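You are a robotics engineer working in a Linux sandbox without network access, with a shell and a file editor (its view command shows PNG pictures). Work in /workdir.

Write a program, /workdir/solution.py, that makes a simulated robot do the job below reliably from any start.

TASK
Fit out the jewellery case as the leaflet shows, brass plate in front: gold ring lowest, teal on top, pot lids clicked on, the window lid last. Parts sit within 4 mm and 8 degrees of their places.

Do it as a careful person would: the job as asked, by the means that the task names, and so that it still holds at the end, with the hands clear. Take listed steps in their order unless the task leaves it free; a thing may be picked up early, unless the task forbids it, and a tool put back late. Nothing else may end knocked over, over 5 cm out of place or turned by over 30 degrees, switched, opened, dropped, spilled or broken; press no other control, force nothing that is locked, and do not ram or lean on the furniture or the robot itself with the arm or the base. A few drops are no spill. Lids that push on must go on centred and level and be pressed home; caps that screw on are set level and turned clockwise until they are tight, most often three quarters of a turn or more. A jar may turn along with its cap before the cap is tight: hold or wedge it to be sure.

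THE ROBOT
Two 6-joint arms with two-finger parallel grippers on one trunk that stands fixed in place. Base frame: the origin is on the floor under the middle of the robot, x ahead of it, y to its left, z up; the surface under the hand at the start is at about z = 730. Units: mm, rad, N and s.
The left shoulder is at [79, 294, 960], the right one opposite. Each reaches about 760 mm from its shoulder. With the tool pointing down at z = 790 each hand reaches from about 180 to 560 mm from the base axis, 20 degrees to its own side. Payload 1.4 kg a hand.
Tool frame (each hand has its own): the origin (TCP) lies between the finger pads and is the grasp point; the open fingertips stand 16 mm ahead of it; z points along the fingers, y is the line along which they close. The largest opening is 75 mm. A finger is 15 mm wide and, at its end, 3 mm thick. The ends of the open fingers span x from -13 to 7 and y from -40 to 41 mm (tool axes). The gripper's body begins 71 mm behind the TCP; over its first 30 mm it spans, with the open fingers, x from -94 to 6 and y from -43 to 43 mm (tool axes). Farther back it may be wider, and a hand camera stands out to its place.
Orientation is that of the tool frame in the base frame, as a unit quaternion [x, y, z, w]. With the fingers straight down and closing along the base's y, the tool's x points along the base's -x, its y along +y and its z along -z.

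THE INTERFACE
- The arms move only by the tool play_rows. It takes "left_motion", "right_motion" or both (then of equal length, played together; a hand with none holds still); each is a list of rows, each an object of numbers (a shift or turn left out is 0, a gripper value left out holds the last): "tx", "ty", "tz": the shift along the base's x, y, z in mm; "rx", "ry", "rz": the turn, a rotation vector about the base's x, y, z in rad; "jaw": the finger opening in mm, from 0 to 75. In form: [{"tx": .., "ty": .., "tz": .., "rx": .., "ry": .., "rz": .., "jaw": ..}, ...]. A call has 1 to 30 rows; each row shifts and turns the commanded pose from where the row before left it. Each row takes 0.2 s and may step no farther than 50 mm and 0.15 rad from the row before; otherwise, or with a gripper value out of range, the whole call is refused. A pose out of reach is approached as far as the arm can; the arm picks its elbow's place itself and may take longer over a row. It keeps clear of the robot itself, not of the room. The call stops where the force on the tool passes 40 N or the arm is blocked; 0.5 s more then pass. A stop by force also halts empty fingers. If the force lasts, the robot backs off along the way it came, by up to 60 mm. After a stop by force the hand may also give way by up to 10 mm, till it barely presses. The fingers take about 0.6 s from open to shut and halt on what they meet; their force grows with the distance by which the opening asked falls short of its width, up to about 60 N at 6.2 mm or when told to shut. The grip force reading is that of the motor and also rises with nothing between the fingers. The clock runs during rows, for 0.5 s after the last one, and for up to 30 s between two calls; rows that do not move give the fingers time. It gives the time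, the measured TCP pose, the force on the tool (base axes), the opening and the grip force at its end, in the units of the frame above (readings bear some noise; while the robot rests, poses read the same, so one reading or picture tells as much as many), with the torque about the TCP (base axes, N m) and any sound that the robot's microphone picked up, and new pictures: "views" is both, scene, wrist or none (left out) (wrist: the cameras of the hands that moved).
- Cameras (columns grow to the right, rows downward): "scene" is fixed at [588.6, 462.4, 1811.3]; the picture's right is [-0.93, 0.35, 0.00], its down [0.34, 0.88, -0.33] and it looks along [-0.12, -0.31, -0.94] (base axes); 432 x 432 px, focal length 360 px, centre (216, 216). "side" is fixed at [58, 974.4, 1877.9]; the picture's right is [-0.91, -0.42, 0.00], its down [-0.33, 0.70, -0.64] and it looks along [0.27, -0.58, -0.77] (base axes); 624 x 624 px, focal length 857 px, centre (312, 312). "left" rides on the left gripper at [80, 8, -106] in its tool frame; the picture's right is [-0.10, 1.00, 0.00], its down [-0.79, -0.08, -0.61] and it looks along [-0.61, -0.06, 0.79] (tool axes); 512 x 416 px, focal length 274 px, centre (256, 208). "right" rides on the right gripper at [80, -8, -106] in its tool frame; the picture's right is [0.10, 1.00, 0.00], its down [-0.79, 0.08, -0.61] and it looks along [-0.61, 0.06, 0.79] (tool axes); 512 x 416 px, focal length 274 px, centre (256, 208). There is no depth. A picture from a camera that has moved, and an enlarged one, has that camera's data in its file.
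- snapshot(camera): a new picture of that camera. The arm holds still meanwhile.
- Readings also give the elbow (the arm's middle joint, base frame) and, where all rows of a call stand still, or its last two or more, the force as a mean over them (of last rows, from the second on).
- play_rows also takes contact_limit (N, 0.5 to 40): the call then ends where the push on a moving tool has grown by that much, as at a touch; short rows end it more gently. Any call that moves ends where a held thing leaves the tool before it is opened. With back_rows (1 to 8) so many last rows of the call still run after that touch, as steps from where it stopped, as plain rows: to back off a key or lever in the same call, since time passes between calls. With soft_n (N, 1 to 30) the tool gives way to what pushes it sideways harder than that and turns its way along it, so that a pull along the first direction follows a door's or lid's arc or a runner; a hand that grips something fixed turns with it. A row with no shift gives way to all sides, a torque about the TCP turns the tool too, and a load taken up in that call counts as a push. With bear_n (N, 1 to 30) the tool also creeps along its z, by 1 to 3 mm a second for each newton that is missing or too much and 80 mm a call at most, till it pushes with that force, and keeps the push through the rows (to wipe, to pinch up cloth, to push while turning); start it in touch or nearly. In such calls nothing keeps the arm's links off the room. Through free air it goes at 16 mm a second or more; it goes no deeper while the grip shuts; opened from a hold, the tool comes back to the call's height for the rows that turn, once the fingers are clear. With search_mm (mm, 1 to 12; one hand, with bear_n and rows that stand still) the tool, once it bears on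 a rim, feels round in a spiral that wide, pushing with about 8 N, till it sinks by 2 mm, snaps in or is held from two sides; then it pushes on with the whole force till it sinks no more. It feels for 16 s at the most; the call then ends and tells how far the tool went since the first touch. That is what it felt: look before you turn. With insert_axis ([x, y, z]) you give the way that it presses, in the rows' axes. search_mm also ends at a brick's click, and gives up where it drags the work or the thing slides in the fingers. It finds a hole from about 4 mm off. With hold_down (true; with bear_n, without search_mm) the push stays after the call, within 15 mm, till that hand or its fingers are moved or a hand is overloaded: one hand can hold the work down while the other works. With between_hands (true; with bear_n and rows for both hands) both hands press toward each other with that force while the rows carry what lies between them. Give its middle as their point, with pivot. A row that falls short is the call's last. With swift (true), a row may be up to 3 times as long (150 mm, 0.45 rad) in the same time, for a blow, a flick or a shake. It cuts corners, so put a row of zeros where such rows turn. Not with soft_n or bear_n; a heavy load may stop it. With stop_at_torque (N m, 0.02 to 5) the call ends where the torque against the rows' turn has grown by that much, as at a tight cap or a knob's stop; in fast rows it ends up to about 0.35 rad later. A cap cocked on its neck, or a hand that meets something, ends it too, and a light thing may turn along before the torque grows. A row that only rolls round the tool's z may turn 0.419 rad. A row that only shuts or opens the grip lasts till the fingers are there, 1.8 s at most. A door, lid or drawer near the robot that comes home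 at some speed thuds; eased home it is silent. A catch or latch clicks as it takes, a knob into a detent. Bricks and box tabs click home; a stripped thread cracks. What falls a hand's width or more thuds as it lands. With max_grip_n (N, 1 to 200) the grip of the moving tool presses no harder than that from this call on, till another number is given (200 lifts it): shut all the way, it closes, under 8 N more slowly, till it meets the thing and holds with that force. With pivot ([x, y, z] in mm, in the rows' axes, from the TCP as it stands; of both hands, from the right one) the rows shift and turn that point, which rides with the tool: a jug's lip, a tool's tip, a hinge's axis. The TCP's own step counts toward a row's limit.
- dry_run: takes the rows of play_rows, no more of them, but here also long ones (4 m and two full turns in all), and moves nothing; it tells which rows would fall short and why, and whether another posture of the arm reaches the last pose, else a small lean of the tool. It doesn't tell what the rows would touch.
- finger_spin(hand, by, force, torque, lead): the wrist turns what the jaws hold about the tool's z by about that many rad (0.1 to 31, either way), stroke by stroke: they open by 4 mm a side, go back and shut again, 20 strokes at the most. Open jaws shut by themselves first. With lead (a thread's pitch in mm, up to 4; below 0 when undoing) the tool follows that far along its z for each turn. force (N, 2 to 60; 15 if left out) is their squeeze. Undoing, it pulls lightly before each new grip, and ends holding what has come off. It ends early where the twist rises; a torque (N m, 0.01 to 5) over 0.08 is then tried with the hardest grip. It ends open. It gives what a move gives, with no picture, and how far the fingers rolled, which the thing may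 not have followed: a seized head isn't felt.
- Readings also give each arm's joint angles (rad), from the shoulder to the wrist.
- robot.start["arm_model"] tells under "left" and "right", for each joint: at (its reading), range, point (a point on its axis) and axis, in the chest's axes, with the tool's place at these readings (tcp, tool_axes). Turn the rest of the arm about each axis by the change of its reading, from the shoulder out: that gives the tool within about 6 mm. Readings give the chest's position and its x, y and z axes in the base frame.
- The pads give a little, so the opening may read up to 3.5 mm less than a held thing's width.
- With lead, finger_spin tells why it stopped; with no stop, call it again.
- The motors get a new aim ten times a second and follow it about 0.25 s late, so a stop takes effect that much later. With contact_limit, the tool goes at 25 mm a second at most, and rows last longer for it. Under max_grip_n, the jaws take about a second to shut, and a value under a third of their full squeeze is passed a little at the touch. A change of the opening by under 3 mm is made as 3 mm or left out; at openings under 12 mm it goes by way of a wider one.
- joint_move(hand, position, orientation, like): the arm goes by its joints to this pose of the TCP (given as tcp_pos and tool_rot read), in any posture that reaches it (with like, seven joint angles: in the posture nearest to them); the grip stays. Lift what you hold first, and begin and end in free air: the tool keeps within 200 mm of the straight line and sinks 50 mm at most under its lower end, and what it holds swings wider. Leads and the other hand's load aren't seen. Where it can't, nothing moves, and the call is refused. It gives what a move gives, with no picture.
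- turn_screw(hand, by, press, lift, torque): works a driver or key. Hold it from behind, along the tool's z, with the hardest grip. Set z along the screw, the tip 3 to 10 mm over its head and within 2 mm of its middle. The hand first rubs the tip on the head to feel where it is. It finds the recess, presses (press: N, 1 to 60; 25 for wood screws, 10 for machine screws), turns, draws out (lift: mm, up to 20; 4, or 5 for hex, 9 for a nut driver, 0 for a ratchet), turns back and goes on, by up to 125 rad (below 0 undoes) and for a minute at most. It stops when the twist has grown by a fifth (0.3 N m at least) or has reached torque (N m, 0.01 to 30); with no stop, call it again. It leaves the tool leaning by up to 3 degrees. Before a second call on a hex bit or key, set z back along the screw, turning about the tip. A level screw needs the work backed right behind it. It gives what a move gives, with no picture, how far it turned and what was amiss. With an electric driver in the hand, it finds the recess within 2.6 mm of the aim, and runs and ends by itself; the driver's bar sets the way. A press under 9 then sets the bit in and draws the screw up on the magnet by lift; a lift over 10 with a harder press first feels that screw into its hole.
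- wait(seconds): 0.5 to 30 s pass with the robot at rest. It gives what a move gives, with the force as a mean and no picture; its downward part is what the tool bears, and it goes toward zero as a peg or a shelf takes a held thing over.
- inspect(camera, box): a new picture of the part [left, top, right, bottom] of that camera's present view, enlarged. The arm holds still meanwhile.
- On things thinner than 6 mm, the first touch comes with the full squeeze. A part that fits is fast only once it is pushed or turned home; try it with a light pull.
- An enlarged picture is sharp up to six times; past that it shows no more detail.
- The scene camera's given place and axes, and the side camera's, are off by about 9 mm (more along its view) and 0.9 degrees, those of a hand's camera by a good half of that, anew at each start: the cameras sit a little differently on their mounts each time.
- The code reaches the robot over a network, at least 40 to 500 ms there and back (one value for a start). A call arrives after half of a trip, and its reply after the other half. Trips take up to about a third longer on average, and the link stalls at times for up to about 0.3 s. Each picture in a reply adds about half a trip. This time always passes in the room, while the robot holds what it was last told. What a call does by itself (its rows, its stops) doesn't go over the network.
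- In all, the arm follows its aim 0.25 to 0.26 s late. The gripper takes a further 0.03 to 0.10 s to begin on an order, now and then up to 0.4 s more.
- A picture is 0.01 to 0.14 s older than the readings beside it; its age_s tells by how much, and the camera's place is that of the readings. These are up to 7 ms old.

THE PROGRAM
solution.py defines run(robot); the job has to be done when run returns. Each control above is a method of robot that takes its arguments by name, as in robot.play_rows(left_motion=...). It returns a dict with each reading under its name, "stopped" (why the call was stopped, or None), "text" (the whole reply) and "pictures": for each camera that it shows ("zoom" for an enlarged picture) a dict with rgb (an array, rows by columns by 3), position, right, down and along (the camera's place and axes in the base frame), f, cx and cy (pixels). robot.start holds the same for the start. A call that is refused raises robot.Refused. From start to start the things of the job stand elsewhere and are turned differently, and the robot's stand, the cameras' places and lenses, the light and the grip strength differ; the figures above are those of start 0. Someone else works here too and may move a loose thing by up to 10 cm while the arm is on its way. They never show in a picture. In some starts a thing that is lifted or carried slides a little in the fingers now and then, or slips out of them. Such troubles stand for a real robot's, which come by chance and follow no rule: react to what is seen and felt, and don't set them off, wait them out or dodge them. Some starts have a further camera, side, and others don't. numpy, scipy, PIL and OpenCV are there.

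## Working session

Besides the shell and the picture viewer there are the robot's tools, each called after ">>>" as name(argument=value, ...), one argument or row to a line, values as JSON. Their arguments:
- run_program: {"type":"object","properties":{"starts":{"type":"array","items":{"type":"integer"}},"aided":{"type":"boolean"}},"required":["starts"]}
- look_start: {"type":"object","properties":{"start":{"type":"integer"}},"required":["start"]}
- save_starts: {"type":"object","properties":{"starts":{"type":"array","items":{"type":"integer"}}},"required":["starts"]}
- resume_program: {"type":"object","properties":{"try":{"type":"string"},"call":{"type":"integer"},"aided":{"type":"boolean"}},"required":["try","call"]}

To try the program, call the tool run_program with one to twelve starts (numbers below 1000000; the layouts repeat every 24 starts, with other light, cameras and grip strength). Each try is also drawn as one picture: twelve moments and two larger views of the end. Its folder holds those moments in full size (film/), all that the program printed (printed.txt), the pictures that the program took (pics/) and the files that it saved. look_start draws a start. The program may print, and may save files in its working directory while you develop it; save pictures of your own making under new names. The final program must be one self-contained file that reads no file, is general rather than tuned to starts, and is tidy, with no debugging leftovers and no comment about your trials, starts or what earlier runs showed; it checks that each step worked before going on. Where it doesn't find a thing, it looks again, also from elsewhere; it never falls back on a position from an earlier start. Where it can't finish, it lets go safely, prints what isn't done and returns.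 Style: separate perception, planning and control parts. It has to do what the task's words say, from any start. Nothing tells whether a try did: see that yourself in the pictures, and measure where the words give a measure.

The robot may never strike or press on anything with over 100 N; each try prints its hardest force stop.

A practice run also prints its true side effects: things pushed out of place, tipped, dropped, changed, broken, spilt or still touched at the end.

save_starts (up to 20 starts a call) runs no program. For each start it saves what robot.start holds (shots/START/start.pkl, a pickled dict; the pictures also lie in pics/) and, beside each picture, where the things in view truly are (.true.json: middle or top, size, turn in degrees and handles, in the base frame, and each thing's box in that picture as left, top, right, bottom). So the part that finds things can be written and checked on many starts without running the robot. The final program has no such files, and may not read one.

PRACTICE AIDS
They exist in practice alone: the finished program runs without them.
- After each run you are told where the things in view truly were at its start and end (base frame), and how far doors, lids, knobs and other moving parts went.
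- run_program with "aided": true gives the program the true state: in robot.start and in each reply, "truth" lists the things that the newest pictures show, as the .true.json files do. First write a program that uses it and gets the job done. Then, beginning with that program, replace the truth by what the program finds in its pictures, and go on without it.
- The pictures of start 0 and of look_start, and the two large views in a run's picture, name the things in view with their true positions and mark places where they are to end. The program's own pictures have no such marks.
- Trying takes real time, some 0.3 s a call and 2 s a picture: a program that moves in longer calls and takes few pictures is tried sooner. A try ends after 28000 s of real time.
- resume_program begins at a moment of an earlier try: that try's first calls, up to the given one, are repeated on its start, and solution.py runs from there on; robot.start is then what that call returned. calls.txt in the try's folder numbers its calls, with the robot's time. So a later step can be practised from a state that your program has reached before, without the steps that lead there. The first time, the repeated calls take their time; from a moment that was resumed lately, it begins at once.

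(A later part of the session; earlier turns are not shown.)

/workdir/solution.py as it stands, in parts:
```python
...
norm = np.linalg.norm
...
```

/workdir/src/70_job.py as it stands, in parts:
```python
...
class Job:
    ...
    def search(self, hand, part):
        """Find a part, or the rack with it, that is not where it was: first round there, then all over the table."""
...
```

```bash
cd /workdir; cat dev/ks.py; python3 dev/ks.py 039_start158 925:1 925:2 961:1 961:2 993:1 993:2 1026:1 1026:2 1055:1; sed -n 861,1000p runs/039_start158/out.txt | grep -v "  case\|  load" | cut -c1-130 | sed -n 8,90p
```

```text
"""ks.py RUN call...  -> tmp/m.png montage of kept overlays"""
import sys,glob,cv2,numpy as np,os
run=glob.glob('/workdir/runs/'+sys.argv[1]+'*')[0];tiles=[]
for c in sys.argv[2:]:
    sel=None
    if ':' in c: c,sel=c.split(':')
    im=cv2.imread(f'{run}/k/{int(c):04d}.jpg');t=[im[y:y+416,x:x+512] for y in range(0,im.shape[0],416) for x in range(0,im.shape[1],512)]
    tiles+=t if sel is None else [t[int(sel)]]
cols=min(3,len(tiles)) if len(tiles)!=4 else 2
while len(tiles)%cols: tiles.append(tiles[0]*0)
cv2.imwrite('/workdir/tmp/m.png',np.vstack([np.hstack(tiles[i:i+cols]) for i in range(0,len(tiles),cols)]))
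913|   helper [-243.0 -156.0  125.6]
918|   onto 77 282 [-0.2 -0.3  0.4 -4.8  7.7 -0.0]
918|   line up [  3.8  -1.2 -35.6  -6.4 -68.6   0.5]
922|    trim 2 [  0.4  -0.0   1.4  -3.3  -1.4 -15.9]
925|   onto 84 81 [ 0.1  0.2  0.1 -3.1 -3.1  0.1]
925|    poise [ 4.6 -2.6  0.0 -0.2 -0.4 -0.0] 0.3
926|    poise [-0.4 -0.3  0.0 -0.1 -0.1  0.0] -0.5
929|   onto 82 91 [ 0.1  0.2  0.0  1.6 -0.1 -0.0]
929|    poise [-1.0  2.0  0.0 -0.1 -0.1  0.0] -1.0
930|    poise [ 1.0 -1.2  0.0 -0.2 -0.3 -0.0] -0.4
931|    poise [-1.9  0.3  0.0 -0.2 -0.1 -0.0] -1.0
932|    poise [ 0.4 -0.8  0.0 -0.2 -0.2 -0.0] -0.6
935|   onto 82 83 [-0.0  0.0  0.1  1.1 -0.8  0.0]
935|    poise [ 1.3 -3.4  0.0 -0.3 -0.2 -0.0] -0.3
936|    poise [ 0.0 -0.5  0.0 -0.2 -0.2 -0.0] -0.8
939|   onto 77 93 [ 0.1  0.1 -0.0  3.4  1.4 -0.0]
939|    poise [-0.6  1.9  0.0 -0.1 -0.2 -0.0] -1.2
940|    poise [ 1.7 -1.9  0.0 -0.3 -0.3 -0.0] -0.5
941|    poise [-2.3  0.0  0.0 -0.2 -0.1 -0.0] -1.4
942|    poise [ 1.0  0.7  0.0 -0.2 -0.3 -0.0] -1.1
945|   onto 78 94 [-0.0  0.0  0.0 -1.0 -1.0 -0.0]
945|    poise [ 1.3  1.8  0.0 -0.1 -0.2  0.0] -1.1
946|    poise [-2.1 -2.5  0.0 -0.3 -0.1 -0.0] -1.1
947|    poise [-2.0  0.2  0.0 -0.2 -0.1 -0.0] -1.4
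948|    poise [ 1.9  1.2  0.0 -0.1 -0.3 -0.0] -1.2
949|    poise [ 1.0  0.1  0.0 -0.2 -0.2 -0.0] -1.2
952|   onto 80 93 [-0.0 -0.0 -0.0 -0.7  0.4  0.0]
955|   swung 3.5 of 4.0 [ 2.4 -0.2  3.5 -0.2 -0.4 -0.0] 2.3
956|    sink 3.1 [  0.1  -0.8  -3.1   4.9  58.3 -54.6] 2.1
957|    sink 3.2 [ -0.9  -0.1  -3.2   9.0  45.4 -99.7] 2.9
958|    sink 3.1 [  -0.8    0.3   -2.9   11.3   32.7 -132.2] 3.8
961|   onto 71 34 [ 0.2 -0.3 -0.0  2.0  2.4 -0.0]
961|   GATE white pot lid 6 try 0 to -1.0: 3.2 3.9 [  0.2  -1.0   3.2  11.4 -39.1  -0.2]
961|    poise [-2.8  1.8  0.0 -0.4 -1.1 -0.0] 7.6
962|    poise [-0.2 -0.7  0.0 -0.4 -0.8  0.0] 3.7
963|    poise [-0.1  0.1  0.0 -0.3 -0.8  0.0] -3.3
966|   onto 28 104 [ 0.4 -0.9 -0.1  5.7  1.7 -0.1]
966|    poise [ 0.5 -3.1  0.0  0.3 -0.8  0.0] -2.1
967|    poise [-0.5 -0.8  0.0  0.4 -0.8  0.0] -2.4
970|   onto 28 105 [ 0.9 -0.8 -0.0  6.0  5.1  0.0]
970|    poise [ 0.2 -3.1  0.0  0.5 -0.8  0.0] -2.6
971|    poise [ 0.2 -1.4  0.0  0.5 -0.8  0.0] -3.0
972|    poise [ 0.2  0.2  0.0  0.6 -0.8  0.0] -3.2
975|   onto 22 110 [-0.1 -0.9  0.2  2.2 -2.4 -0.2]
975|    poise [ 0.6 -1.8  0.0  0.6 -0.8  0.0] -3.1
976|    poise [ 0.6 -0.4  0.0  0.7 -0.8  0.0] -3.3
979|   onto 24 119 [ 0.0 -0.8 -0.0  4.2  2.2 -0.0]
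979|    poise [ 1.5 -3.0  0.0  0.6 -0.9  0.0] -3.4
980|    poise [-0.7 -1.3  0.0  0.7 -0.8  0.0] -4.1
981|    poise [-0.6  0.5  0.0  0.8 -0.8  0.0] -4.3
984|   onto 18 131 [ 0.5  0.4  0.0 -0.0  1.0  0.1]
987|   swung -0.1 of 4.0 [-1.2  2.4 -0.1  0.8 -0.7  0.0] 2.9
988|    sink 6.8 [ -0.8   3.3  -4.2  44.3  37.9 -38.1] 5.3
989|    sink 6.9 [ -2.1   3.9  -3.2  10.1  31.5 -83.1] 6.1
990|    sink 6.5 [  -2.4    4.1   -2.6  -12.9   21.7 -121.8] 5.3
993|   onto 24 99 [-0.3  0.2  0.1 -0.3 -0.2  0.0]
993|   GATE white pot lid 6 try 1 to -1.0: 6.4 6.7 [  3.3  -5.6   6.4   2.9 -17.3  -0.1]
993|    poise [-6.3 11.7  0.0 -0.1 -1.6 -0.0] 4.5
994|    poise [-6.2  3.6  0.0 -0.3 -1.2  0.0] 3.4
995|    poise [-2.6  5.2  0.0 -0.1 -1.1  0.0] 2.5
996|    poise [-1.5  0.2  0.0 -0.2 -0.8  0.0] 1.1
997|    poise [-0.8  0.3  0.0 -0.2 -0.8  0.0] -2.5
1000|   onto 26 116 [-0.0 -0.5 -0.1  8.7  2.5 -0.2]
1000|    poise [ 1.0 -6.7  0.0 -0.2 -0.9 -0.0] -2.5
1001|    poise [ 1.1  0.9  0.0  0.2 -0.9  0.0] -3.4
1002|    poise [-0.6 -1.2  0.0  0.1 -0.9  0.0] -3.9
1003|    poise [-0.5 -1.1  0.0  0.1 -0.9  0.0] -3.8
1004|    poise [-0.4  1.5  0.0  0.2 -0.9  0.0] -4.1
1005|    poise [-0.5  0.4  0.0  0.2 -0.8  0.0] -4.0
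1008|   onto 20 128 [ 0.5  0.2 -0.2 -0.3  4.4  0.4]
1008|    poise [-0.8  1.1  0.0  0.1 -0.7  0.0] -2.8
1011|   swung 0.1 of 4.0 [-0.8  1.0  0.1  0.1 -0.7  0.0] 3.2
1012|    sink 6.9 [ -2.6   1.4  -4.5  24.7  43.7 -51.2] 4.1
1013|    sink 7.0 [ -3.6   1.4  -3.1  25.7  34.7 -85.0] 3.1
1014|    sink 7.0 [  -4.4    1.5   -3.0   27.4   22.6 -125.8] 4.6
1017|   onto 21 87 [ 0.0  0.1  0.1 -3.2  0.0  0.2]
1017|   GATE white pot lid 6 try 2 to -1.0: 6.5 7.3 [  4.6  -3.2   6.5 -43.6 -21.8  -0.3]
1017| TROUBLE the white pot lid does not go in
1022|   helper [-117.0 -337.1  143.7][ WARN:0@0.068] global loadsave.cpp:275 findDecoder imread_('/workdir/runs/039_start158/k/1026.jpg'): can't open/read file: check file path/integrity
Traceback (most recent call last):
  File "/workdir/dev/ks.py", line 7, in <module>
    im=cv2.imread(f'{run}/k/{int(c):04d}.jpg');t=[im[y:y+416,x:x+512] for y in range(0,im.shape[0],416) for x in range(0,im.shape[1],512)]
                                                                                       ^^^^^^^^
AttributeError: 'NoneType' object has no attribute 'shape'
```

View /workdir/tmp/m.png

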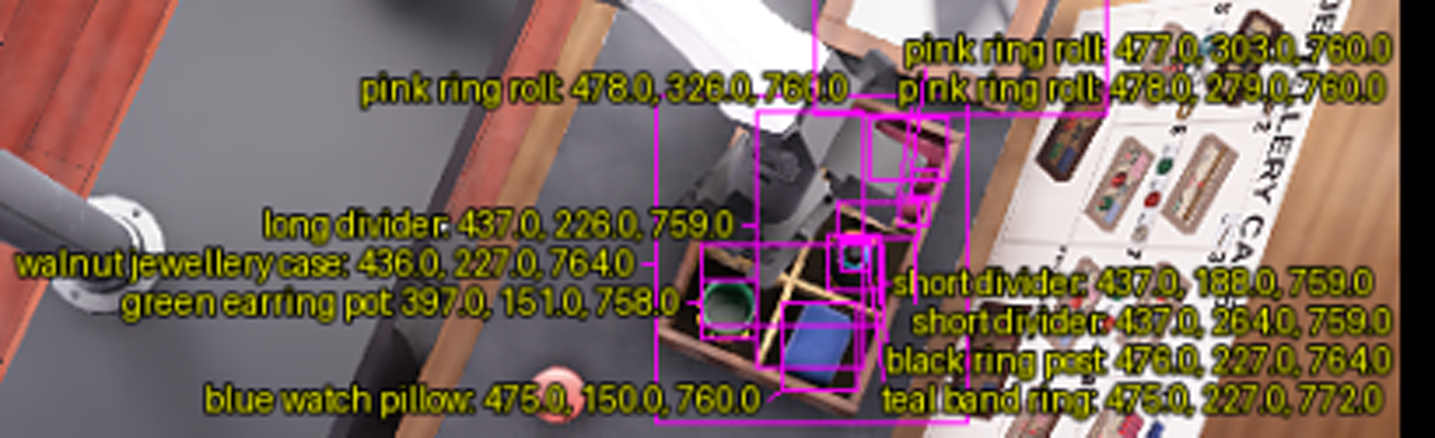

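```bash
cd /workdir; python3 dev/ks.py 039_start158 952:1 952:2 961:1 961:2 966:1 966:2 1031:1 1031:2 1133:1
```

```text
Traceback (most recent call last):
  File "/workdir/dev/ks.py", line 8, in <module>
    tiles+=t if sel is None else [t[int(sel)]]
                                  ~^^^^^^^^^^
IndexError: list index out of range
```

View /workdir/tmp/m.png

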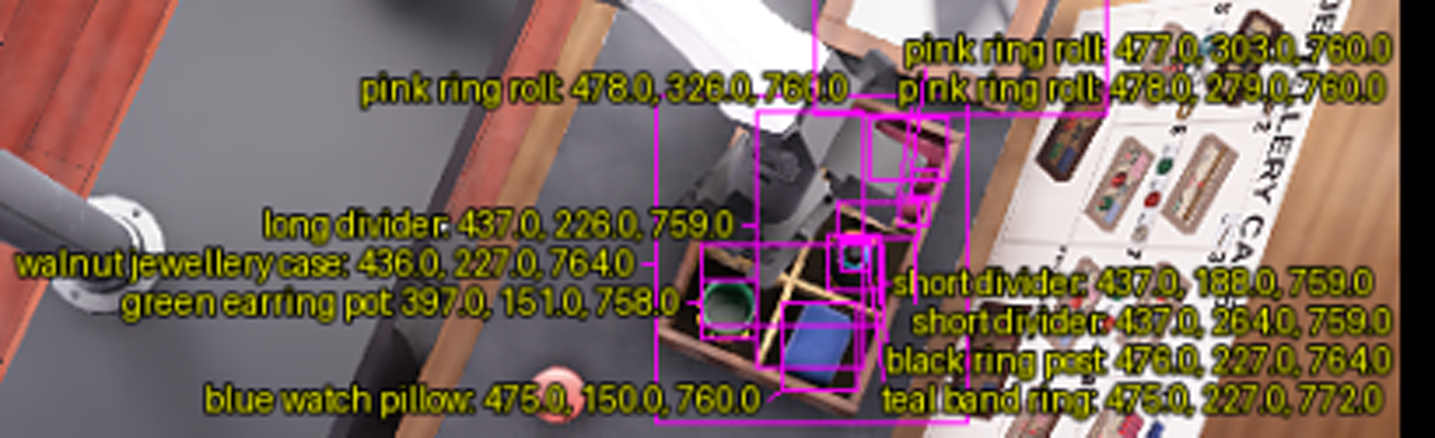

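```bash
cd /workdir; python3 dev/ks.py 039_start158 952:1 952:2 961:1 961:2 966:1 966:2 1031:1 1133:1 1144:1 && echo ok; grep -n "POT_LID\|LIDDED\|^POT \|^POT=" src/12_things.py src/40_survey.py
```

```text
ok
src/12_things.py:171:POT = Kind(Shape().tube(19, 22, 0, 32).tube(0, 21, 0, 3).circle(22, 31.8).circle(19, 31.8).circle(22, 0),
src/12_things.py:173:POT_LID = Kind(Shape().tube(0, 22, 6, 14).tube(0, 18.2, 0, 6).circle(22, 13.9).circle(22, 6).circle(18.1, 0.4).circle(6.6, 14),
src/12_things.py:176:LIDDED = shift(27 * Z)
src/12_things.py:177:LIDDED_POT = Kind(Shape().tube(0, 22, 0, 41).circle(22, 40.9).circle(22, 0).circle(6.6, 41),
src/12_things.py:208:    parts += pots + [Part(f'{pot.name} lid', POT_LID, pot.colour, shift(26 * Z) @ pot.place, [pot]) for pot in pots]
src/40_survey.py:164:                     for pose in (pot.pose, lid.pose @ inverse(LIDDED)))
```

View /workdir/tmp/m.png

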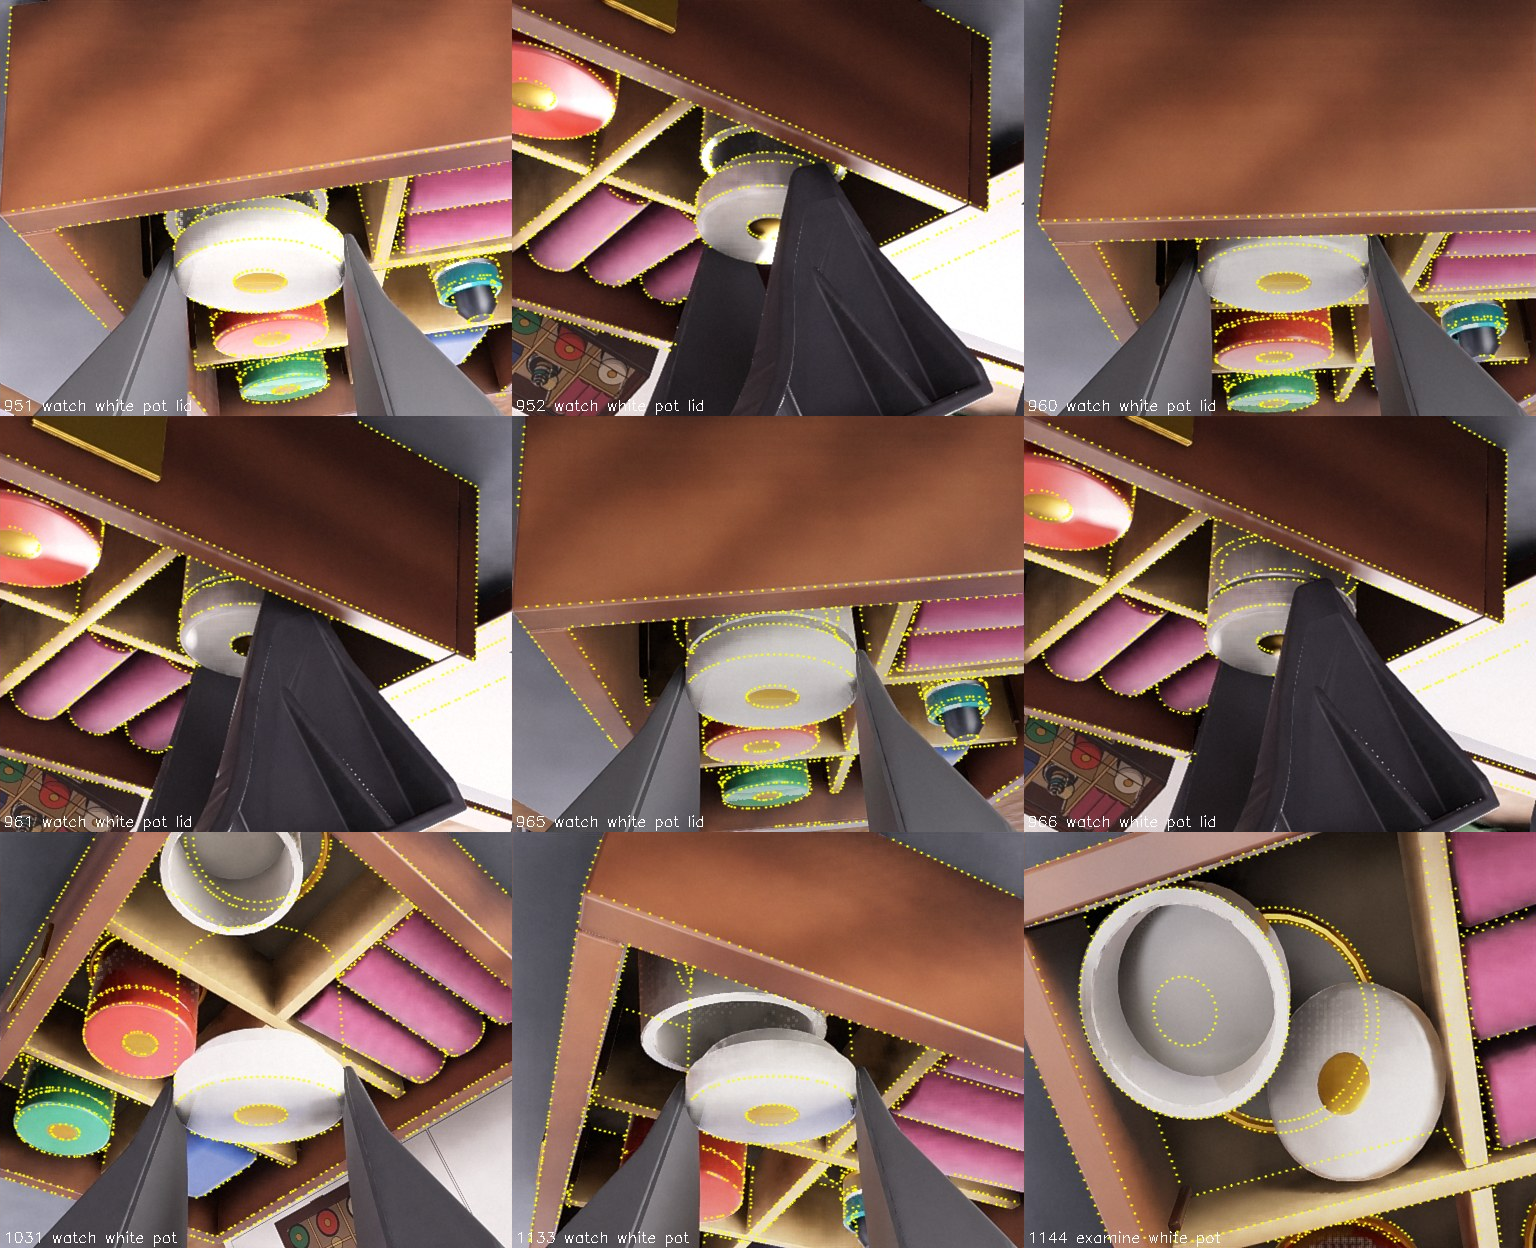

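```bash
cd /workdir; grep -h "GATE .* pot lid" runs/03[3-9]_*/out.txt | sed 's/.*: \([-0-9.]*\) \([-0-9.]*\) \[ *\([-0-9.]*\) *\([-0-9.]*\).*/\1 \2 \3 \4/' | sort -n | awk '{printf "%s/%s(%.1f) ", $1,$2,sqrt($3*$3+$4*$4)}'; echo; grep -c "does not come off" runs/03*/out.txt | grep -v ":0"; sed -n 150,175p src/40_survey.py; sed -n 160,182p src/12_things.py
```

```text
1.0/2.1(1.7) 1.1/1.6(1.2) 1.1/1.8(1.1) 1.1/2.0(0.8) 1.3/1.6(0.1) 1.5/2.3(0.6) 1.5/2.8(0.7) 1.5/2.9(1.1) 1.5/3.2(1.4) 1.7/2.3(0.8) 1.7/2.5(1.0) 1.7/2.8(1.9) 1.7/3.0(1.0) 1.7/3.0(1.1) 1.8/2.4(1.8) 1.8/2.9(0.8) 1.9/2.3(0.7) 1.9/2.5(0.5) 2.0/3.5(0.6) 2.1/3.2(0.5) 2.1/3.2(1.1) 2.1/3.4(0.6) 2.1/3.9(1.0) 2.2/3.2(0.7) 2.2/3.6(0.8) 2.2/3.9(0.9) 2.3/2.6(1.4) 2.3/3.1(0.4) 2.4/2.8(0.3) 2.4/3.6(0.7) 2.4/3.7(0.9) 2.5/3.5(0.8) 2.5/3.6(0.9) 2.5/3.9(0.2) 2.6/3.6(1.0) 2.6/3.7(0.6) 2.6/3.8(1.2) 2.6/4.1(0.6) 2.7/3.7(0.4) 2.7/4.0(0.9) 2.7/4.1(0.8) 2.8/3.5(0.6) 2.8/3.6(0.7) 2.9/3.5(0.3) 2.9/4.2(0.3) 3.0/3.5(1.5) 3.0/3.9(0.6) 3.0/3.9(2.5) 3.0/4.1(0.7) 3.0/4.2(0.5) 3.0/4.2(0.3) 3.1/3.6(0.4) 3.1/4.6(0.8) 3.2/3.9(1.0) 3.2/4.1(1.7) 3.2/4.3(0.4) 3.2/4.5(1.1) 3.3/4.5(1.2) 3.3/4.6(0.4) 3.3/4.6(0.5) 3.3/4.7(0.6) 3.3/4.7(1.0) 3.5/4.3(0.4) 3.5/4.8(0.6) 3.5/4.9(0.8) 3.6/4.4(0.8) 3.6/4.7(1.1) 3.6/4.9(0.6) 3.7/4.8(0.4) 3.7/5.0(1.7) 4.0/5.1(0.1) 4.1/5.5(1.1) 4.2/5.4(0.4) 4.5/5.3(1.8) 4.7/5.7(0.4) 5.0/5.9(2.3) 5.1/5.7(1.5) 5.1/5.8(4.0) 5.1/5.9(2.5) 5.3/6.1(1.2) 5.3/6.1(1.1) 5.4/6.6(4.4) 5.5/6.1(2.3) 5.5/6.4(1.1) 5.5/6.6(1.3) 5.5/6.7(3.9) 5.6/6.7(4.0) 5.7/6.6(3.7) 6.1/7.3(0.6) 6.1/7.5(0.6) 6.2/7.5(0.4) 6.2/7.5(0.8) 6.2/8.0(3.0) 6.3/7.6(0.1) 6.3/7.6(0.5) 6.3/7.7(2.1) 6.3/7.7(1.1) 6.3/7.8(0.8) 6.4/6.7(6.5) 6.4/8.0(1.8) 6.5/7.3(5.6) 6.5/8.0(0.8) 6.5/8.1(1.8) 6.6/8.3(1.7) 6.7/7.6(0.3) 6.8/8.1(0.6) 6.8/8.5(1.7) 7.0/8.7(1.0) 7.1/9.2(3.2) 7.2/8.3(3.0)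 7.2/9.3(1.3) 7.2/9.3(1.1) 7.3/9.3(1.1) 7.3/9.4(1.2) 7.4/9.2(0.6) 7.6/9.3(0.9) 8.3/9.7(1.4) 8.3/9.9(0.3) 8.5/10.1(0.5) 8.5/10.1(2.2) 8.5/10.2(1.1) 8.7/10.6(1.5) 8.7/10.6(2.1) 9.4/11.0(4.4) 
runs/038_start140/out.txt:1
runs/039_start158/out.txt:1
        if reach > 4 and max(score for _, score, _ in results) > 0.5:
            break
        step, prior = 1.5 if reach > 4 else 1.0, belief([6, 6, sinking, tilt, tilt, 0.1])
        poses = [pose @ turn(Z * yaw) for pose in poses for yaw in span(0.02 * reach * (not kind.round), 2.5 * step / kind.radius)]
        for fit in settle(views, part.shape, poses, grid(span(reach, step), span(reach, step), heights), step, prior, others):
            scores = [appraise(view, part, fit, others, GLARE) for view in views]
            results.append((np.mean(scores) + start, max(scores), fit))
    return max(results, key=lambda item: item[0])[1:]


def brings_pot(views, lid, scene):
    """Whether the pot of a lifted lid hangs on it rather than stands in the case."""
    pot, prior = lid.onto[0], belief([1.5, 1.5, 3, 0.05, 0.05, 0.1])
    stands, hangs = (refine(views, pot.shape, pose, prior, scene.bodies(but=pot), reaches=(6, 4, 3)).support
                     for pose in (pot.pose, lid.pose @ inverse(LIDDED)))
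    return hangs > stands + 0.1


def fit_load(views, part, tool, guess, others, slide):
    """The fit of a held part that may have slid by some mm between the pads, and its score."""
    poses = [turn(tool[:3, 1] * angle, tool[:3, 3]) @ guess for angle in span(slide / 35, 2.0 / part.kind.radius)]
    prior = belief([2.5, 0.5, 2.5, 0.015, 0.06, 0.02], tool)
    fits = [refine(views, part.shape, guess, prior, others, reaches=(6, 4, 3, 2.5))]
    fits += settle(views, part.shape, poses, grid(span(slide, 1), [0], span(slide, 1)) @ tool[:3, :3].T, 1, prior, others, keep=2)
    best = int(np.argmax([fit.support + 0.02 * (fit is fits[0]) for fit in fits]))
    return max(appraise(view, part, fits[best], others, GLARE) for view in views), fits[best]
ROLL = Kind(_roll(), 2,
            pinches(21, [(0, 0, 18), (0, 0, 22)]) + pinches(21, [(x, 0, 20) for x in (12, -12)], cost=0.3)
            + pinches(21, [(-20, 0, 21)], cost=1.5) + pinches(71, [(0, -2, 23), (0, -2, 27)], np.pi / 2, cost=4)
            + pinches_round(71, (0, 0, 17), turn(Z * np.pi / 2), 3) + pinches_round(36, (0, 0, 18), turn(X * np.pi / 2), 1),
            [AT_RIM._replace(aside=-2.5), Gate(34, aside=0.5)], (0.7, 0.7, 0.012), raised(UPRIGHT + rocked((0, 10.5, 0), (8, 13, 18), 0.06), (4, 8, 12, 16)),
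            (np.eye(4), shift([0, 18, 10.5]) @ turn(X * np.pi / 2)), 0.08)
POST = Kind(Shape().tube(0, 22, 0, 7.5).tube(0, 7.5, 7.5, 40).circle(21.9, 7.4).circle(21.9, 0.1).circle(7.5, 7.5).circle(4.4, 44),
            24, pinches(15, [(0, 0, 22)]), [AT_RIM, AT_SEAT], (0.9, 0.9, 9), NESTING,
            rests=(np.eye(4), turn(X * 0.26)), wobble=0.08, feet=rim_points(22))
RING = Kind(Shape().tube(9, 12, 0.7, 8.3).circle(12, 8.3).circle(12, 0.7).circle(9, 8.3).circle(9, 0.7),
            24, pinches(24, [(0, 0, 2.8)]), [Gate(37)], (0.9, 0.9, 9), raised(UPRIGHT, (4, 8, 12)))
POT = Kind(Shape().tube(19, 22, 0, 32).tube(0, 21, 0, 3).circle(22, 31.8).circle(19, 31.8).circle(22, 0),
           24, pinches(44, [(0, 0, 16), (0, 0, 21)]), [AT_RIM, AT_SEAT], (0.9, 0.9, 9), NESTING, feet=rim_points(22))
POT_LID = Kind(Shape().tube(0, 22, 6, 14).tube(0, 18.2, 0, 6).circle(22, 13.9).circle(22, 6).circle(18.1, 0.4).circle(6.6, 14),
               24, pinches(44, [(0, 0, 7.8)]), [Gate(6, (0.7, 0.4, 9), 1.6)], (0.5, 0.5, 9),
               squeeze=55, watched=True, feet=rim_points(18.2))
LIDDED = shift(27 * Z)
LIDDED_POT = Kind(Shape().tube(0, 22, 0, 41).circle(22, 40.9).circle(22, 0).circle(6.6, 41),
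                  24, POT.grasps, POT.gates, POT.play, NESTING, feet=POT.feet)
WINDOW_LID = Kind(_window_lid(), 2, [grasp for yaw in np.arange(12) * np.pi / 12 for grasp in pinches(22.8, [(0, 0, 26)], yaw)],
                  [Gate(7, (0.75, 0.6, 0.0045), 1.8)], (0.6, 0.6, 0.004),
                  squeeze=55, watched=True, feet=grid([76, -76], [111, -111], [0]), weight=2.0)
```

```bash
cd /workdir; cat > tmp/g.py <<'E'
import glob,re
for f in sorted(glob.glob('/workdir/runs/03[4-9]_*/out.txt')):
    L=open(f).read().split('\n');cur=None
    out=[]
    for l in L:
        if re.search(r'(re)?plan .* pot lid',l): out.append('\n  '+l.split('plan')[1].strip().replace(' pot lid','').replace('w44 o64 ',''));cur=1
        elif ' plan ' in l: cur=None
        elif cur and 'swung' in l: out.append('sw'+l.split('swung ')[1].split(' ')[0])
        elif cur and 'GATE' in l and 'pot lid' in l:
            m=re.search(r': ([-\d.]+) ([-\d.]+) \[ *([-\d.]+) +([-\d.]+)',l);out.append('[%s %s,%s]'%(m[1],m[3],m[4]))
        elif cur and 'TROUBLE' in l: out.append('T')
    s=[x for x in ' '.join(out).split('\n') if x.count('[')>=2]
    if s: print(f[14:-8],*s,sep='\n')
E
python3 tmp/g.py
```

```text
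034_start109
  green L s39/38 h0 t0 c3.5 sw-1.3 [7.0 0.5,-0.9] sw-1.0 [6.8 0.9,-1.5] sw-0.9 [6.6 0.7,-1.5] sw-1.9 [7.2 1.0,-0.5] sw-1.3 [7.2 0.6,-1.2] sw-1.5 [7.1 2.2,-2.3] sw-1.5 [7.6 0.8,-0.3] T 
  green L s23/23 h0 t0 c1.8 sw2.8 [3.3 1.0,-0.2] sw-3.2 [9.4 3.7,-2.3] sw-1.3 [6.8 -0.3,0.5] sw-0.8 [6.7 -0.2,0.2]
034_start115
  white L s45/45 h0 t0 c4.4 sw-0.2 [3.3 -1.1,0.5] sw0.8 [3.2 -1.4,-1.0]
034_start116
  green L s15/15 h0 t0 c1.0 sw0.7 [3.7 -0.3,0.3] sw0.9 [2.9 -0.1,-0.3] 
  red L s7/7 h0 t0 c0.3 sw2.9 [5.5 2.2,-0.5] sw3.6 [1.7 1.0,-0.2] 
  white L s8/7 h0 t0 c0.2 sw2.7 [5.1 4.0,-0.3] sw3.3 [1.1 0.8,-0.0]
038_start133
  red L s24/22 h0 t0 c1.3 sw1.2 [3.3 0.0,-0.6] sw1.2 [3.0 0.2,-0.6] 
  white L s15/15 h0 t0 c0.7 sw1.0 [3.3 0.4,0.1] sw0.7 [3.0 0.3,-0.1]
038_start135
  white L s23/22 h0 t0 c1.0 sw2.4 [3.5 -0.1,-0.4] sw1.4 [3.6 0.7,0.4] sw1.7 [3.1 -0.4,0.1]
038_start139
  green L s38/38 h0 t0 c2.3 sw0.0 [5.5 3.2,-2.2] sw-0.8 [5.5 0.1,-1.1] sw-1.2 [5.3 0.0,-1.2] sw0.4 [5.0 1.8,-1.4] sw1.8 [3.6 0.5,-1.0] sw0.6 [5.1 1.8,-1.8] sw1.3 [4.5 1.3,-1.3] T 
038_start140
  white L s31/30 h0 t0 c1.5 sw2.0 [4.7 -0.0,-0.4] sw-1.0 [6.4 1.1,-1.4] sw0.3 [5.1 0.6,-1.4] sw0.1 [5.6 4.0,-0.0] sw0.3 [5.7 3.7,0.4] sw0.4 [5.3 1.1,-0.1] sw-0.5 [5.5 1.2,0.4] T T
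038_start142
  green L s30/31 h0 t0 c4.5 sw0.3 [6.5 0.8,-0.1] sw-0.3 [6.5 1.8,-0.3] sw-0.0 [6.3 0.6,-0.6] sw0.2 [6.3 1.0,-1.8] sw0.1 [6.3 1.1,-0.1] sw2.0 [4.0 -0.1,-0.1] sw1.4 [4.2 -0.4,-0.1] T 
  red L s24/23 h0 t0 c2.1 sw-1.9 [8.7 1.5,-0.2] sw-2.2 [8.7 2.0,-0.7] sw-2.7 [8.5 1.1,-0.1] sw-1.6 [8.3 0.3,0.1] sw-2.4 [8.5 0.5,0.2] sw-2.3 [8.5 2.1,-0.5] sw-2.1 [8.3 0.7,-1.2] T 
  white L s15/15 h0 t0 c0.6 sw2.8 [3.6 0.5,-0.3] sw3.5 [2.7 0.8,-0.5]
039_start150
  red L s23/22 h0 t0 c1.3 sw-0.9 [6.1 0.6,0.1] sw-1.8 [6.2 0.4,-0.0] sw-1.6 [6.3 0.5,0.0] sw-1.3 [6.2 0.8,-0.1] sw-1.0 [6.3 0.0,-0.1] sw-1.6 [6.1 0.6,-0.0] sw0.9 [2.9 -0.1,-0.3] 
039_start151
  green L s4/0 h0 t0 c0.4 sw-0.7 [7.3 0.9,-0.8] sw-1.4 [7.3 0.9,-0.7] sw-0.9 [7.4 0.6,0.2] sw-0.3 [6.2 2.1,-2.2] sw-0.5 [7.2 1.4,-2.6] sw0.0 [2.6 0.1,-1.0] 
039_start154
  red L s16/15 h0 t0 c0.7 sw0.7 [3.7 -0.7,-1.5] sw1.2 [2.7 -0.1,-0.4] 
039_start156
  green L s23/22 h0 t0 c1.2 sw0.4 [4.1 0.7,-0.9] sw2.1 [2.6 0.4,-1.1] 
  red L s8/7 h0 t0 c0.6 sw1.3 [3.5 0.7,0.3] sw1.0 [3.5 0.6,-0.1] sw1.3 [3.3 0.5,-0.1] sw1.3 [3.2 0.4,-0.1] sw1.9 [3.0 0.7,-0.2] 
  white L s0/0 h0 t0 c0.3 sw3.0 [5.4 4.4,-0.4] sw3.2 [1.3 -0.1,0.1]
039_start158
  white L s30/30 h0 t0 c1.8 sw3.5 [3.2 0.2,-1.0] sw-0.1 [6.4 3.3,-5.6] sw0.1 [6.5 4.6,-3.2] T T T T T T T T T T T T T T T T T T T T T T T
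```

```bash
cd /workdir; cat > tmp/g2.py <<'E'
import glob,re,sys
pat=sys.argv[1];n=int(sys.argv[2])
for f in sorted(glob.glob('/workdir/runs/03[4-9]_*/out.txt')):
    L=open(f).read().split('\n');cur=None
    out=[]
    for l in L:
        if re.search(r'(re)?plan .*'+pat,l): out.append('\n  '+l.split('|')[0]+' '+l.split('plan')[1].strip());cur=1
        elif ' plan ' in l: cur=None
        elif cur and 'swung' in l: out.append('sw'+l.split('swung ')[1].split(' ')[0])
        elif cur and 'GATE' in l:
            m=re.search(r'(\d+) try \d+ to [-\d.]+: ([-\d.]+) ([-\d.]+) \[ *([-\d.]+) +([-\d.]+) +[-\d.]+ +([-\d.]+) +([-\d.]+) +([-\d.]+)',l);out.append('g%s[%s %s,%s r%d,%d,%d]'%(m[1],m[2],m[4],m[5],float(m[6]),float(m[7]),float(m[8])))
        elif cur and 'TROUBLE' in l: out.append('T')
    s=[x for x in ' '.join(out).split('\n') if x.count('[')>=n]
    if s: print(f[14:-8],*s,sep='\n')
E
python3 tmp/g2.py "window lid" 3; echo ======; python3 tmp/g2.py divider 5;  echo ======; python3 tmp/g2.py pillow 4; sed -n 125,160p src/12_things.py
```

```text
======
034_start109
  160 short divider L w5 o25 s15/16 h0 t0 c0.5 sw3.0 g50[31.7 0.3,1.2 r11,-6,5] g28[14.1 0.1,3.5 r10,20,-5] g17[29.2 5.2,-0.5 r5,-39,4] g17[25.0 1.1,-1.0 r11,-31,-1] g17[24.6 1.2,-0.9 r0,-37,-1] g17[1.0 0.2,-0.0 r-6,24,0]
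034_start118
  29 long divider L w5 o25 s23/23 h0 t0 c3.4 sw17.7 g50[29.6 -7.6,0.4 r0,39,3] sw-5.4 g28[34.1 3.8,-0.7 r-3,-14,2] sw3.3 g28[6.0 0.2,0.3 r1,-3,3] sw4.1 g28[28.1 3.3,-0.1 r0,-17,0] sw1.2 g28[27.9 4.2,-0.5 r-2,-35,-1] sw4.2 g28[28.1 2.9,-0.4 r0,-16,0] sw0.4 g28[6.9 0.4,-0.6 r-1,-5,1] sw0.3 g28[27.6 1.7,-0.7 r-6,-16,7] T sw11.3 g50[28.4 -2.3,0.3 r-2,7,9] sw4.1
038_start137
  95 short divider L w5 o25 s30/30 h0 t0 c1.3 sw2.9 g50[30.9 0.4,-0.6 r15,-39,0] g28[29.4 0.6,2.5 r-17,-10,-2] g28[28.6 0.5,-2.4 r11,-4,-3] g28[17.3 -0.6,0.1 r-18,1,0] g17[0.2 0.4,0.1 r-11,2,0] 
039_start154
  181 short divider L w5 o25 s16/15 h0 t0 c0.5 sw7.0 g50[28.9 0.2,-0.3 r7,18,-2] g28[25.1 0.6,-0.8 r9,-34,3] g28[27.5 0.6,-0.8 r17,1,1] g28[26.4 0.7,-0.2 r-17,-8,4] g28[26.9 0.7,0.1 r22,6,6] g28[30.8 0.1,0.9 r-18,-18,2] g28[25.8 0.4,-1.1 r-2,-22,-1] g28[27.8 0.7,-0.4 r-14,-2,0] T sw6.9 g50[28.9 0.3,1.8 r-7,7,4] g28[25.0 0.6,-0.4 r19,-30,-1] g28[27.5 0.8,-0.7 r-15,-4,-2] g28[27.7 0.6,-1.2 r14,-3,2] g28[26.2 0.3,-0.8 r-21,-30,-4] g28[27.5 0.7,0.1 r14,7,5] g28[26.7 0.5,-0.4 r-18,-17,1] g28[18.2 -0.1,-0.1 r13,8,1] g17[2.1 -0.1,-0.1 r33,23,1]
======
039_start151
  467 pillow R w44 o64 s22/23 h0 t8 c2.9 g50[3.1 -0.5,-2.3 r31,-24,9] g0[4.6 2.0,0.3 r-43,-35,-26] g0[4.9 1.9,1.0 r-7,9,1] g0[4.5 2.5,1.9 r7,19,4] g0[5.1 -0.7,2.7 r10,-30,2] g0[6.0 1.0,1.3 r20,-23,0] g0[5.4 1.6,1.9 r11,-38,4] g0[6.0 2.3,1.8 r33,-16,-21] T g44[-1.3 -0.1,0.3 r-14,24,11] g0[0.3 -2.4,0.2 r-3,-5,-4] 
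039_start152
  374 pillow R w44 o64 s29/31 h0 t8 c3.0 g50[3.2 0.5,1.9 r14,-23,-12] g0[3.6 0.7,0.2 r2,-19,-4] g0[4.0 3.9,0.1 r-6,-29,-12] g0[4.1 2.7,1.0 r10,-8,-4] g0[3.4 -0.4,0.1 r-8,16,6] g0[3.4 1.3,-1.1 r-8,24,7] g0[3.6 1.3,0.8 r-1,35,13] g0[3.3 1.2,-0.4 r-15,45,5] T g44[2.2 -0.3,0.4 r-33,25,-2] g0[-2.3 -2.2,0.2 r-13,43,14]
        self.feet, self.weight = np.array(feet, float), weight
        self.twins = np.array([turn(Z * 2 * np.pi * k / order) for k in range(order)])
        self.radius = norm(shape.ridges[:, :2], axis=1).max() + shape.ridges[:, 6].max() * (not self.round)

    @property
    def snug(self):
        """Whether the place itself guides the part over the last few mm."""
        return self not in (PILLOW, ROLL)

    @property
    def stride(self):
        """The length of the steps in which the part is lowered."""
        return 4.5 if self.watched or self is ROLL else 7.0

    @property
    def tolerance(self):
        """How exactly the part is to be lined up: along and about the axes of the base."""
        tilt = 0.12 if self is RING else np.clip(0.7 / self.radius, 0.006, 0.02)
        return np.array([*self.play[:2], 1.0, tilt, tilt, min(self.play[2], 0.1)])


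LONG_DIVIDER = Kind(_divider(111.5, [CROSSING, -CROSSING], 34), 2,
                    pinches(5, [(0, 0, 19)]) + pinches(5, [(x, 0, 19) for x in (18, -18)], cost=0.3)
                    + pinches(5, [(x, 0, 19) for x in (58, -58)], cost=1.5),
                    [Gate(RIM - FLOOR, (0.35, 2, 0.02), 1.2), Gate(RIB_TOP - FLOOR, (1.5, 0.45, 0.003))], (0.5, 0.5, 0.004),
                    UPRIGHT + [(shift(Z * (28 - 1 / (angle * DEG))) @ turn(X * sign * angle * DEG), angle / 2)
                               for angle in (2.5, 4, 5.5, 7, 9) for sign in (1, -1)],
                    squeeze=55, watched=True, feet=[(110, 0, 0), (-110, 0, 0)], weight=0.2)
SHORT_DIVIDER = Kind(_divider(76.5, [0], 0), 2, pinches(5, [(x, 0, 19) for x in (17, -17, 24, -24)]),
                     [Gate(RIM - FLOOR, (0.6, 2, 0.025), 1.5), Gate(RIB_TOP - FLOOR), Gate(17)], (0.7, 0.4, 0.005),
                     squeeze=55, watched=True, feet=[(75, 0, 0), (-75, 0, 0)])
PILLOW = Kind(Shape().block((-31, -22, 0), (31, 22, 36.2), 10.4, edges=True), 2,
              pinches(44, [(0, 0, 16)]) + pinches(62, [(0, 0, 18)], np.pi / 2, cost=0.5)
              + pinches(44, [(-8, 0, 21)], cost=2) + pinches(62, [(0, -3, 21)], np.pi / 2, cost=2.5),
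              [AT_RIM], (1.0, 1.0, 0.02), raised(UPRIGHT + rocked((0, 11.6, 10.4), (8, 16, 24), 0.08), (6, 12, 18)), wobble=0.08)
ROLL = Kind(_roll(), 2,
```

```bash
cd /workdir; cp solution.py tmp/solution_dev_039.py; cat > tmp/probe.py <<'E'
import numpy as np
from scipy.spatial.transform import Rotation as R
def rot(z,x):
    z=np.array(z)/np.linalg.norm(z);x=np.array(x)-z*(z@x);x/=np.linalg.norm(x);return R.from_matrix(np.array([x,np.cross(z,x),z]).T)
def brief(r,tag):
    ex=[l[:300] for l in r['text'].split('\n') if l.strip() and not l.startswith(('picture','left joints allow','right joints allow','time:','stops so far','left_','right_','chest '))]
    print(tag,r.get('right_tcp_pos'),r.get('right_finger_gap'),ex)
def run(robot):
    a=0.9;Rl=R.from_euler('z',a)*R.from_euler('y',np.pi-0.1)
    brief(robot.joint_move(hand='left',position=[250,560,1000],orientation=Rl.as_quat().tolist()),'park')
    for name,p,z,x in (('A',[241,201,830],[.02,.91,-.41],[.06,-.41,-.91]),('B',[238,254,815],[.07,.53,-.85],[.06,-.85,-.52])):
        robot.play_rows(right_motion=[{'jaw':20}])
        try: brief(robot.joint_move(hand='right',position=[p[0]+50,p[1],p[2]+110],orientation=rot(z,x).as_quat().tolist()),name+' hover')
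        except robot.Refused as e: print('refused',e);continue
        brief(robot.play_rows(right_motion=[{'tz':-22}]*5),'down')
        for jaw in (20,41,75):
            brief(robot.play_rows(right_motion=[{'jaw':jaw}]),'jaw')
            r=robot.dry_run(right_motion=[{'tx':-8}]*14);print('  dry',jaw,r['text'][:420].replace('\n',' | '))
        robot.play_rows(right_motion=[{'jaw':20}])
        brief(robot.play_rows(right_motion=[{'tx':-10}]*5+[{}]),'in')
        for jaw in (41,60,75): brief(robot.play_rows(right_motion=[{'jaw':jaw}]),'jaw')
        brief(robot.play_rows(right_motion=[{'tz':8}]*3),'up')
        brief(robot.play_rows(right_motion=[{'tx':5,'tz':8}]*8),'out')
        brief(robot.play_rows(right_motion=[{'tx':10,'tz':10}]*4),'out')
E
cp tmp/probe.py solution.py
```

```text
(no output)
```

>>> run_program(
  starts=[165],
)

```text
start 165: the program ran to its end; ended at 21 s after 20 calls; force stops 0; side effects: none; picture: runs/040_start165/film.png
truly, at the start (base frame, mm): walnut jewellery case middle [443.0, 108.0, 764.0], turned -90.0 degrees; long divider middle [335.0, 389.0, 758.0], turned -90.0 degrees; short divider middle [295.0, 389.0, 758.0], turned -90.0 degrees; short divider middle [255.0, 390.0, 758.0], turned -90.0 degrees; pink ring roll middle [408.0, -300.0, 754.0], turned -94.0 degrees; pink ring roll middle [595.0, -152.0, 751.0], turned 76.0 degrees; pink ring roll middle [497.0, -77.0, 754.0], turned 133.0 degrees; blue watch pillow middle [497.0, -326.0, 754.0], turned 85.0 degrees; black ring post middle [226.0, 139.0, 758.0], turned 96.0 degrees; gold band ring middle [283.0, 69.0, 740.0], turned -90.0 degrees; silver band ring middle [283.0, 9.0, 740.0], turned -90.0 degrees; teal band ring middle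 [284.0, 129.0, 740.0], turned -90.0 degrees; white earring pot middle [390.0, -159.0, 752.0], turned -170.0 degrees; red earring pot middle [397.0, -251.0, 752.0], turned -90.0 degrees; green earring pot middle [415.0, -77.0, 752.0], turned 104.0 degrees; window lid middle [470.0, 388.0, 755.0], turned -90.0 degrees
truly, at the end (base frame, mm): walnut jewellery case middle [443.0, 108.0, 764.0], turned -90.0 degrees; long divider middle [335.0, 389.0, 758.0], turned -90.0 degrees; short divider middle [295.0, 389.0, 758.0], turned -90.0 degrees; short divider middle [255.0, 390.0, 758.0], turned -90.0 degrees; pink ring roll middle [408.0, -300.0, 754.0], turned -94.0 degrees; pink ring roll middle [595.0, -152.0, 751.0], turned 76.0 degrees; pink ring roll middle [497.0, -77.0, 754.0], turned 133.0 degrees; blue watch pillow middle [497.0, -326.0, 754.0], turned 85.0 degrees; black ring post middle [217.0, 139.0, 757.0], turned 97.0 degrees; gold band ring middle [283.0, 69.0, 740.0], turned -90.0 degrees; silver band ring middle [283.0, 9.0, 740.0], turned -90.0 degrees; teal band ring middle [284.0, 129.0, 740.0], turned -90.0 degrees; white earring pot middle [390.0, -159.0, 752.0], turned -170.0 degrees; red earring pot middle [397.0, -251.0, 752.0], turned -90.0 degrees; green earring pot middle [415.0, -77.0, 752.0], turned 104.0 degrees; window lid middle [470.0, 388.0, 755.0], turned -90.0 degrees
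park [289.6, -173.8, 988.7] 75.0 []
A hover [288.6, 195.4, 942.2] 19.8 []
down [289.4, 202.0, 837.3] 19.8 []
jaw [290.7, 204.3, 840.6] 19.8 []
  dry 20 right hand would fall short: row 12, 13, 14 (row 12: the arm would meet the robot's body; short by 7.0 mm and 0.0 rad; no clear posture reaches the last pose from here)
jaw [290.5, 204.7, 841.1] 40.8 []
  dry 41 right hand would fall short: row 11, 12, 13, 14 (row 11: the arm would meet the robot's body; short by 8.0 mm and 0.0 rad; no clear posture reaches the last pose from here)
jaw [290.5, 204.6, 840.9] 74.7 []
  dry 75 right hand would fall short: row 9, 10, 11, 12, 13, 14 (row 9: the arm would meet the robot's body; short by 8.0 mm and 0.0 rad; no clear posture reaches the last pose from here)
in [240.6, 196.0, 812.6] 19.8 []
jaw [240.9, 196.1, 813.0] 40.8 []
jaw [240.6, 195.8, 813.0] 59.7 []
jaw [240.5, 195.6, 813.3] 74.7 []
up [242.2, 198.4, 839.6] 74.7 []
out [278.0, 199.7, 897.5] 74.7 []
out [319.5, 202.4, 947.2] 74.7 []
refused it found no way there; nothing moved
```

```bash
cd /workdir; cat dev/mk.py; grep -n "class Trouble" -B2 -A16 src/00_base.py; sed -n 108,128p src/12_things.py; grep -n "def pinches" -A16 src/12_things.py | head -50
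```

```text
"""mk.py [stop=K] [from=RUN:K] [extra.py]  -> solution.py with the dev harness"""
import sys,glob,base64,zlib,pickle,py_compile
s=''.join(open(f).read() for f in sorted(glob.glob('/workdir/src/*.py')));stop=99;state='';extra=''
for a in sys.argv[1:]:
    if a.startswith('stop='): stop=int(a[5:])
    elif a.startswith('from='):
        run,k=a[5:].split(':');run=glob.glob(f'/workdir/runs/{run}*')[0];raw=open(f'{run}/ck{k}.pkl','rb').read();state=base64.b64encode(zlib.compress(raw)).decode();print('resume',run,'call',pickle.loads(raw)['calls'])
    else: extra+=open(a).read()
open('/workdir/solution.py','w').write(s+open('/workdir/dev/harness.py').read()+f'\nSTOP={stop}\nSTATE={state!r}\n'+extra)
py_compile.compile('/workdir/solution.py',doraise=True)
19-
20-
21:class Trouble(Exception):
22-    """A step did not work out."""
23-
24-
25-class CaseLost(Trouble):
26-    """The case was not seen where it was thought to be."""
27-
28-
29-class PotLifted(Trouble):
30-    """A lid that was taken off its pot has brought the pot along."""
31-
32-
33-class OutOfReach(Trouble):
34-    """The robot would not go where it was told."""
35-
36-
37-# ============================================================================ geometry
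class Kind:
    """A kind of part and how it is handled.

    order: into how many equal turns about z its symmetry divides.
    play: how well it has to be lined up on its way down: along its x and y, and about z.
    releases: poses, relative to its place, in which it may be let go, each with a cost.
    rests: the ways it may lie on the table.
    wobble: how far it may lean there.
    watched: whether the other hand's camera is to watch it go in.
    feet: the points on which it catches.
    weight: in N, where that matters to the arm.
    """

    def __init__(self, shape, order, grasps=(), gates=(), play=None, releases=UPRIGHT, rests=(np.eye(4),),
                 wobble=0.02, squeeze=30, watched=False, feet=((0, 0, 0),), weight=0.0):
        self.shape, self.grasps, self.gates, self.play, self.releases = shape, grasps, gates, play, releases
        self.rests, self.wobble, self.squeeze, self.watched, self.round = rests, wobble, squeeze, watched, order > 2
        self.feet, self.weight = np.array(feet, float), weight
        self.twins = np.array([turn(Z * 2 * np.pi * k / order) for k in range(order)])
        self.radius = norm(shape.ridges[:, :2], axis=1).max() + shape.ridges[:, 6].max() * (not self.round)

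75:def pinches(width, tips, yaw=0.0, cost=0.0):
76-    """Grasps from above at every lean, with the fingertips at each of the given points."""
77-    return [Grasp(shift(tip) @ tool_axes(yaw, lean) @ shift([-np.clip(10 * lean, -2, 2), 0, -Gripper.TIP]), width, cost)
78-            for tip in tips for lean in np.r_[np.arange(-30, 46, 7.5), 50, 55, 60] * DEG]
79-
80-
81:def pinches_round(width, centre, axes, cost):
82-    """Grasps of a middle point from all sides, closing along the y of the given axes."""
83-    return [Grasp(shift(centre) @ axes @ turn(Y * lean) @ turn(Z * flip) @ shift(-10 * Z), width, cost)
84-            for lean in np.arange(0, 360, 10) * DEG for flip in (0, np.pi)]
85-
86-
87-def rocked(edge, degrees, cost):
88-    """Poses tipped either way over a lower edge along x, from which a thing falls back on its foot."""
89-    return [(turn(-X * sign * angle * DEG, np.array(edge) * [1, sign, 1]), cost * angle)
90-            for angle in degrees for sign in (1, -1)]
91-
92-
93-def raised(variants, heights):
94-    """The variants, and each of them let go from some mm higher."""
95-    return [(shift(Z * height) @ pose, cost + 0.25 * height) for pose, cost in variants for height in (0, *heights)]
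96-
97-
```

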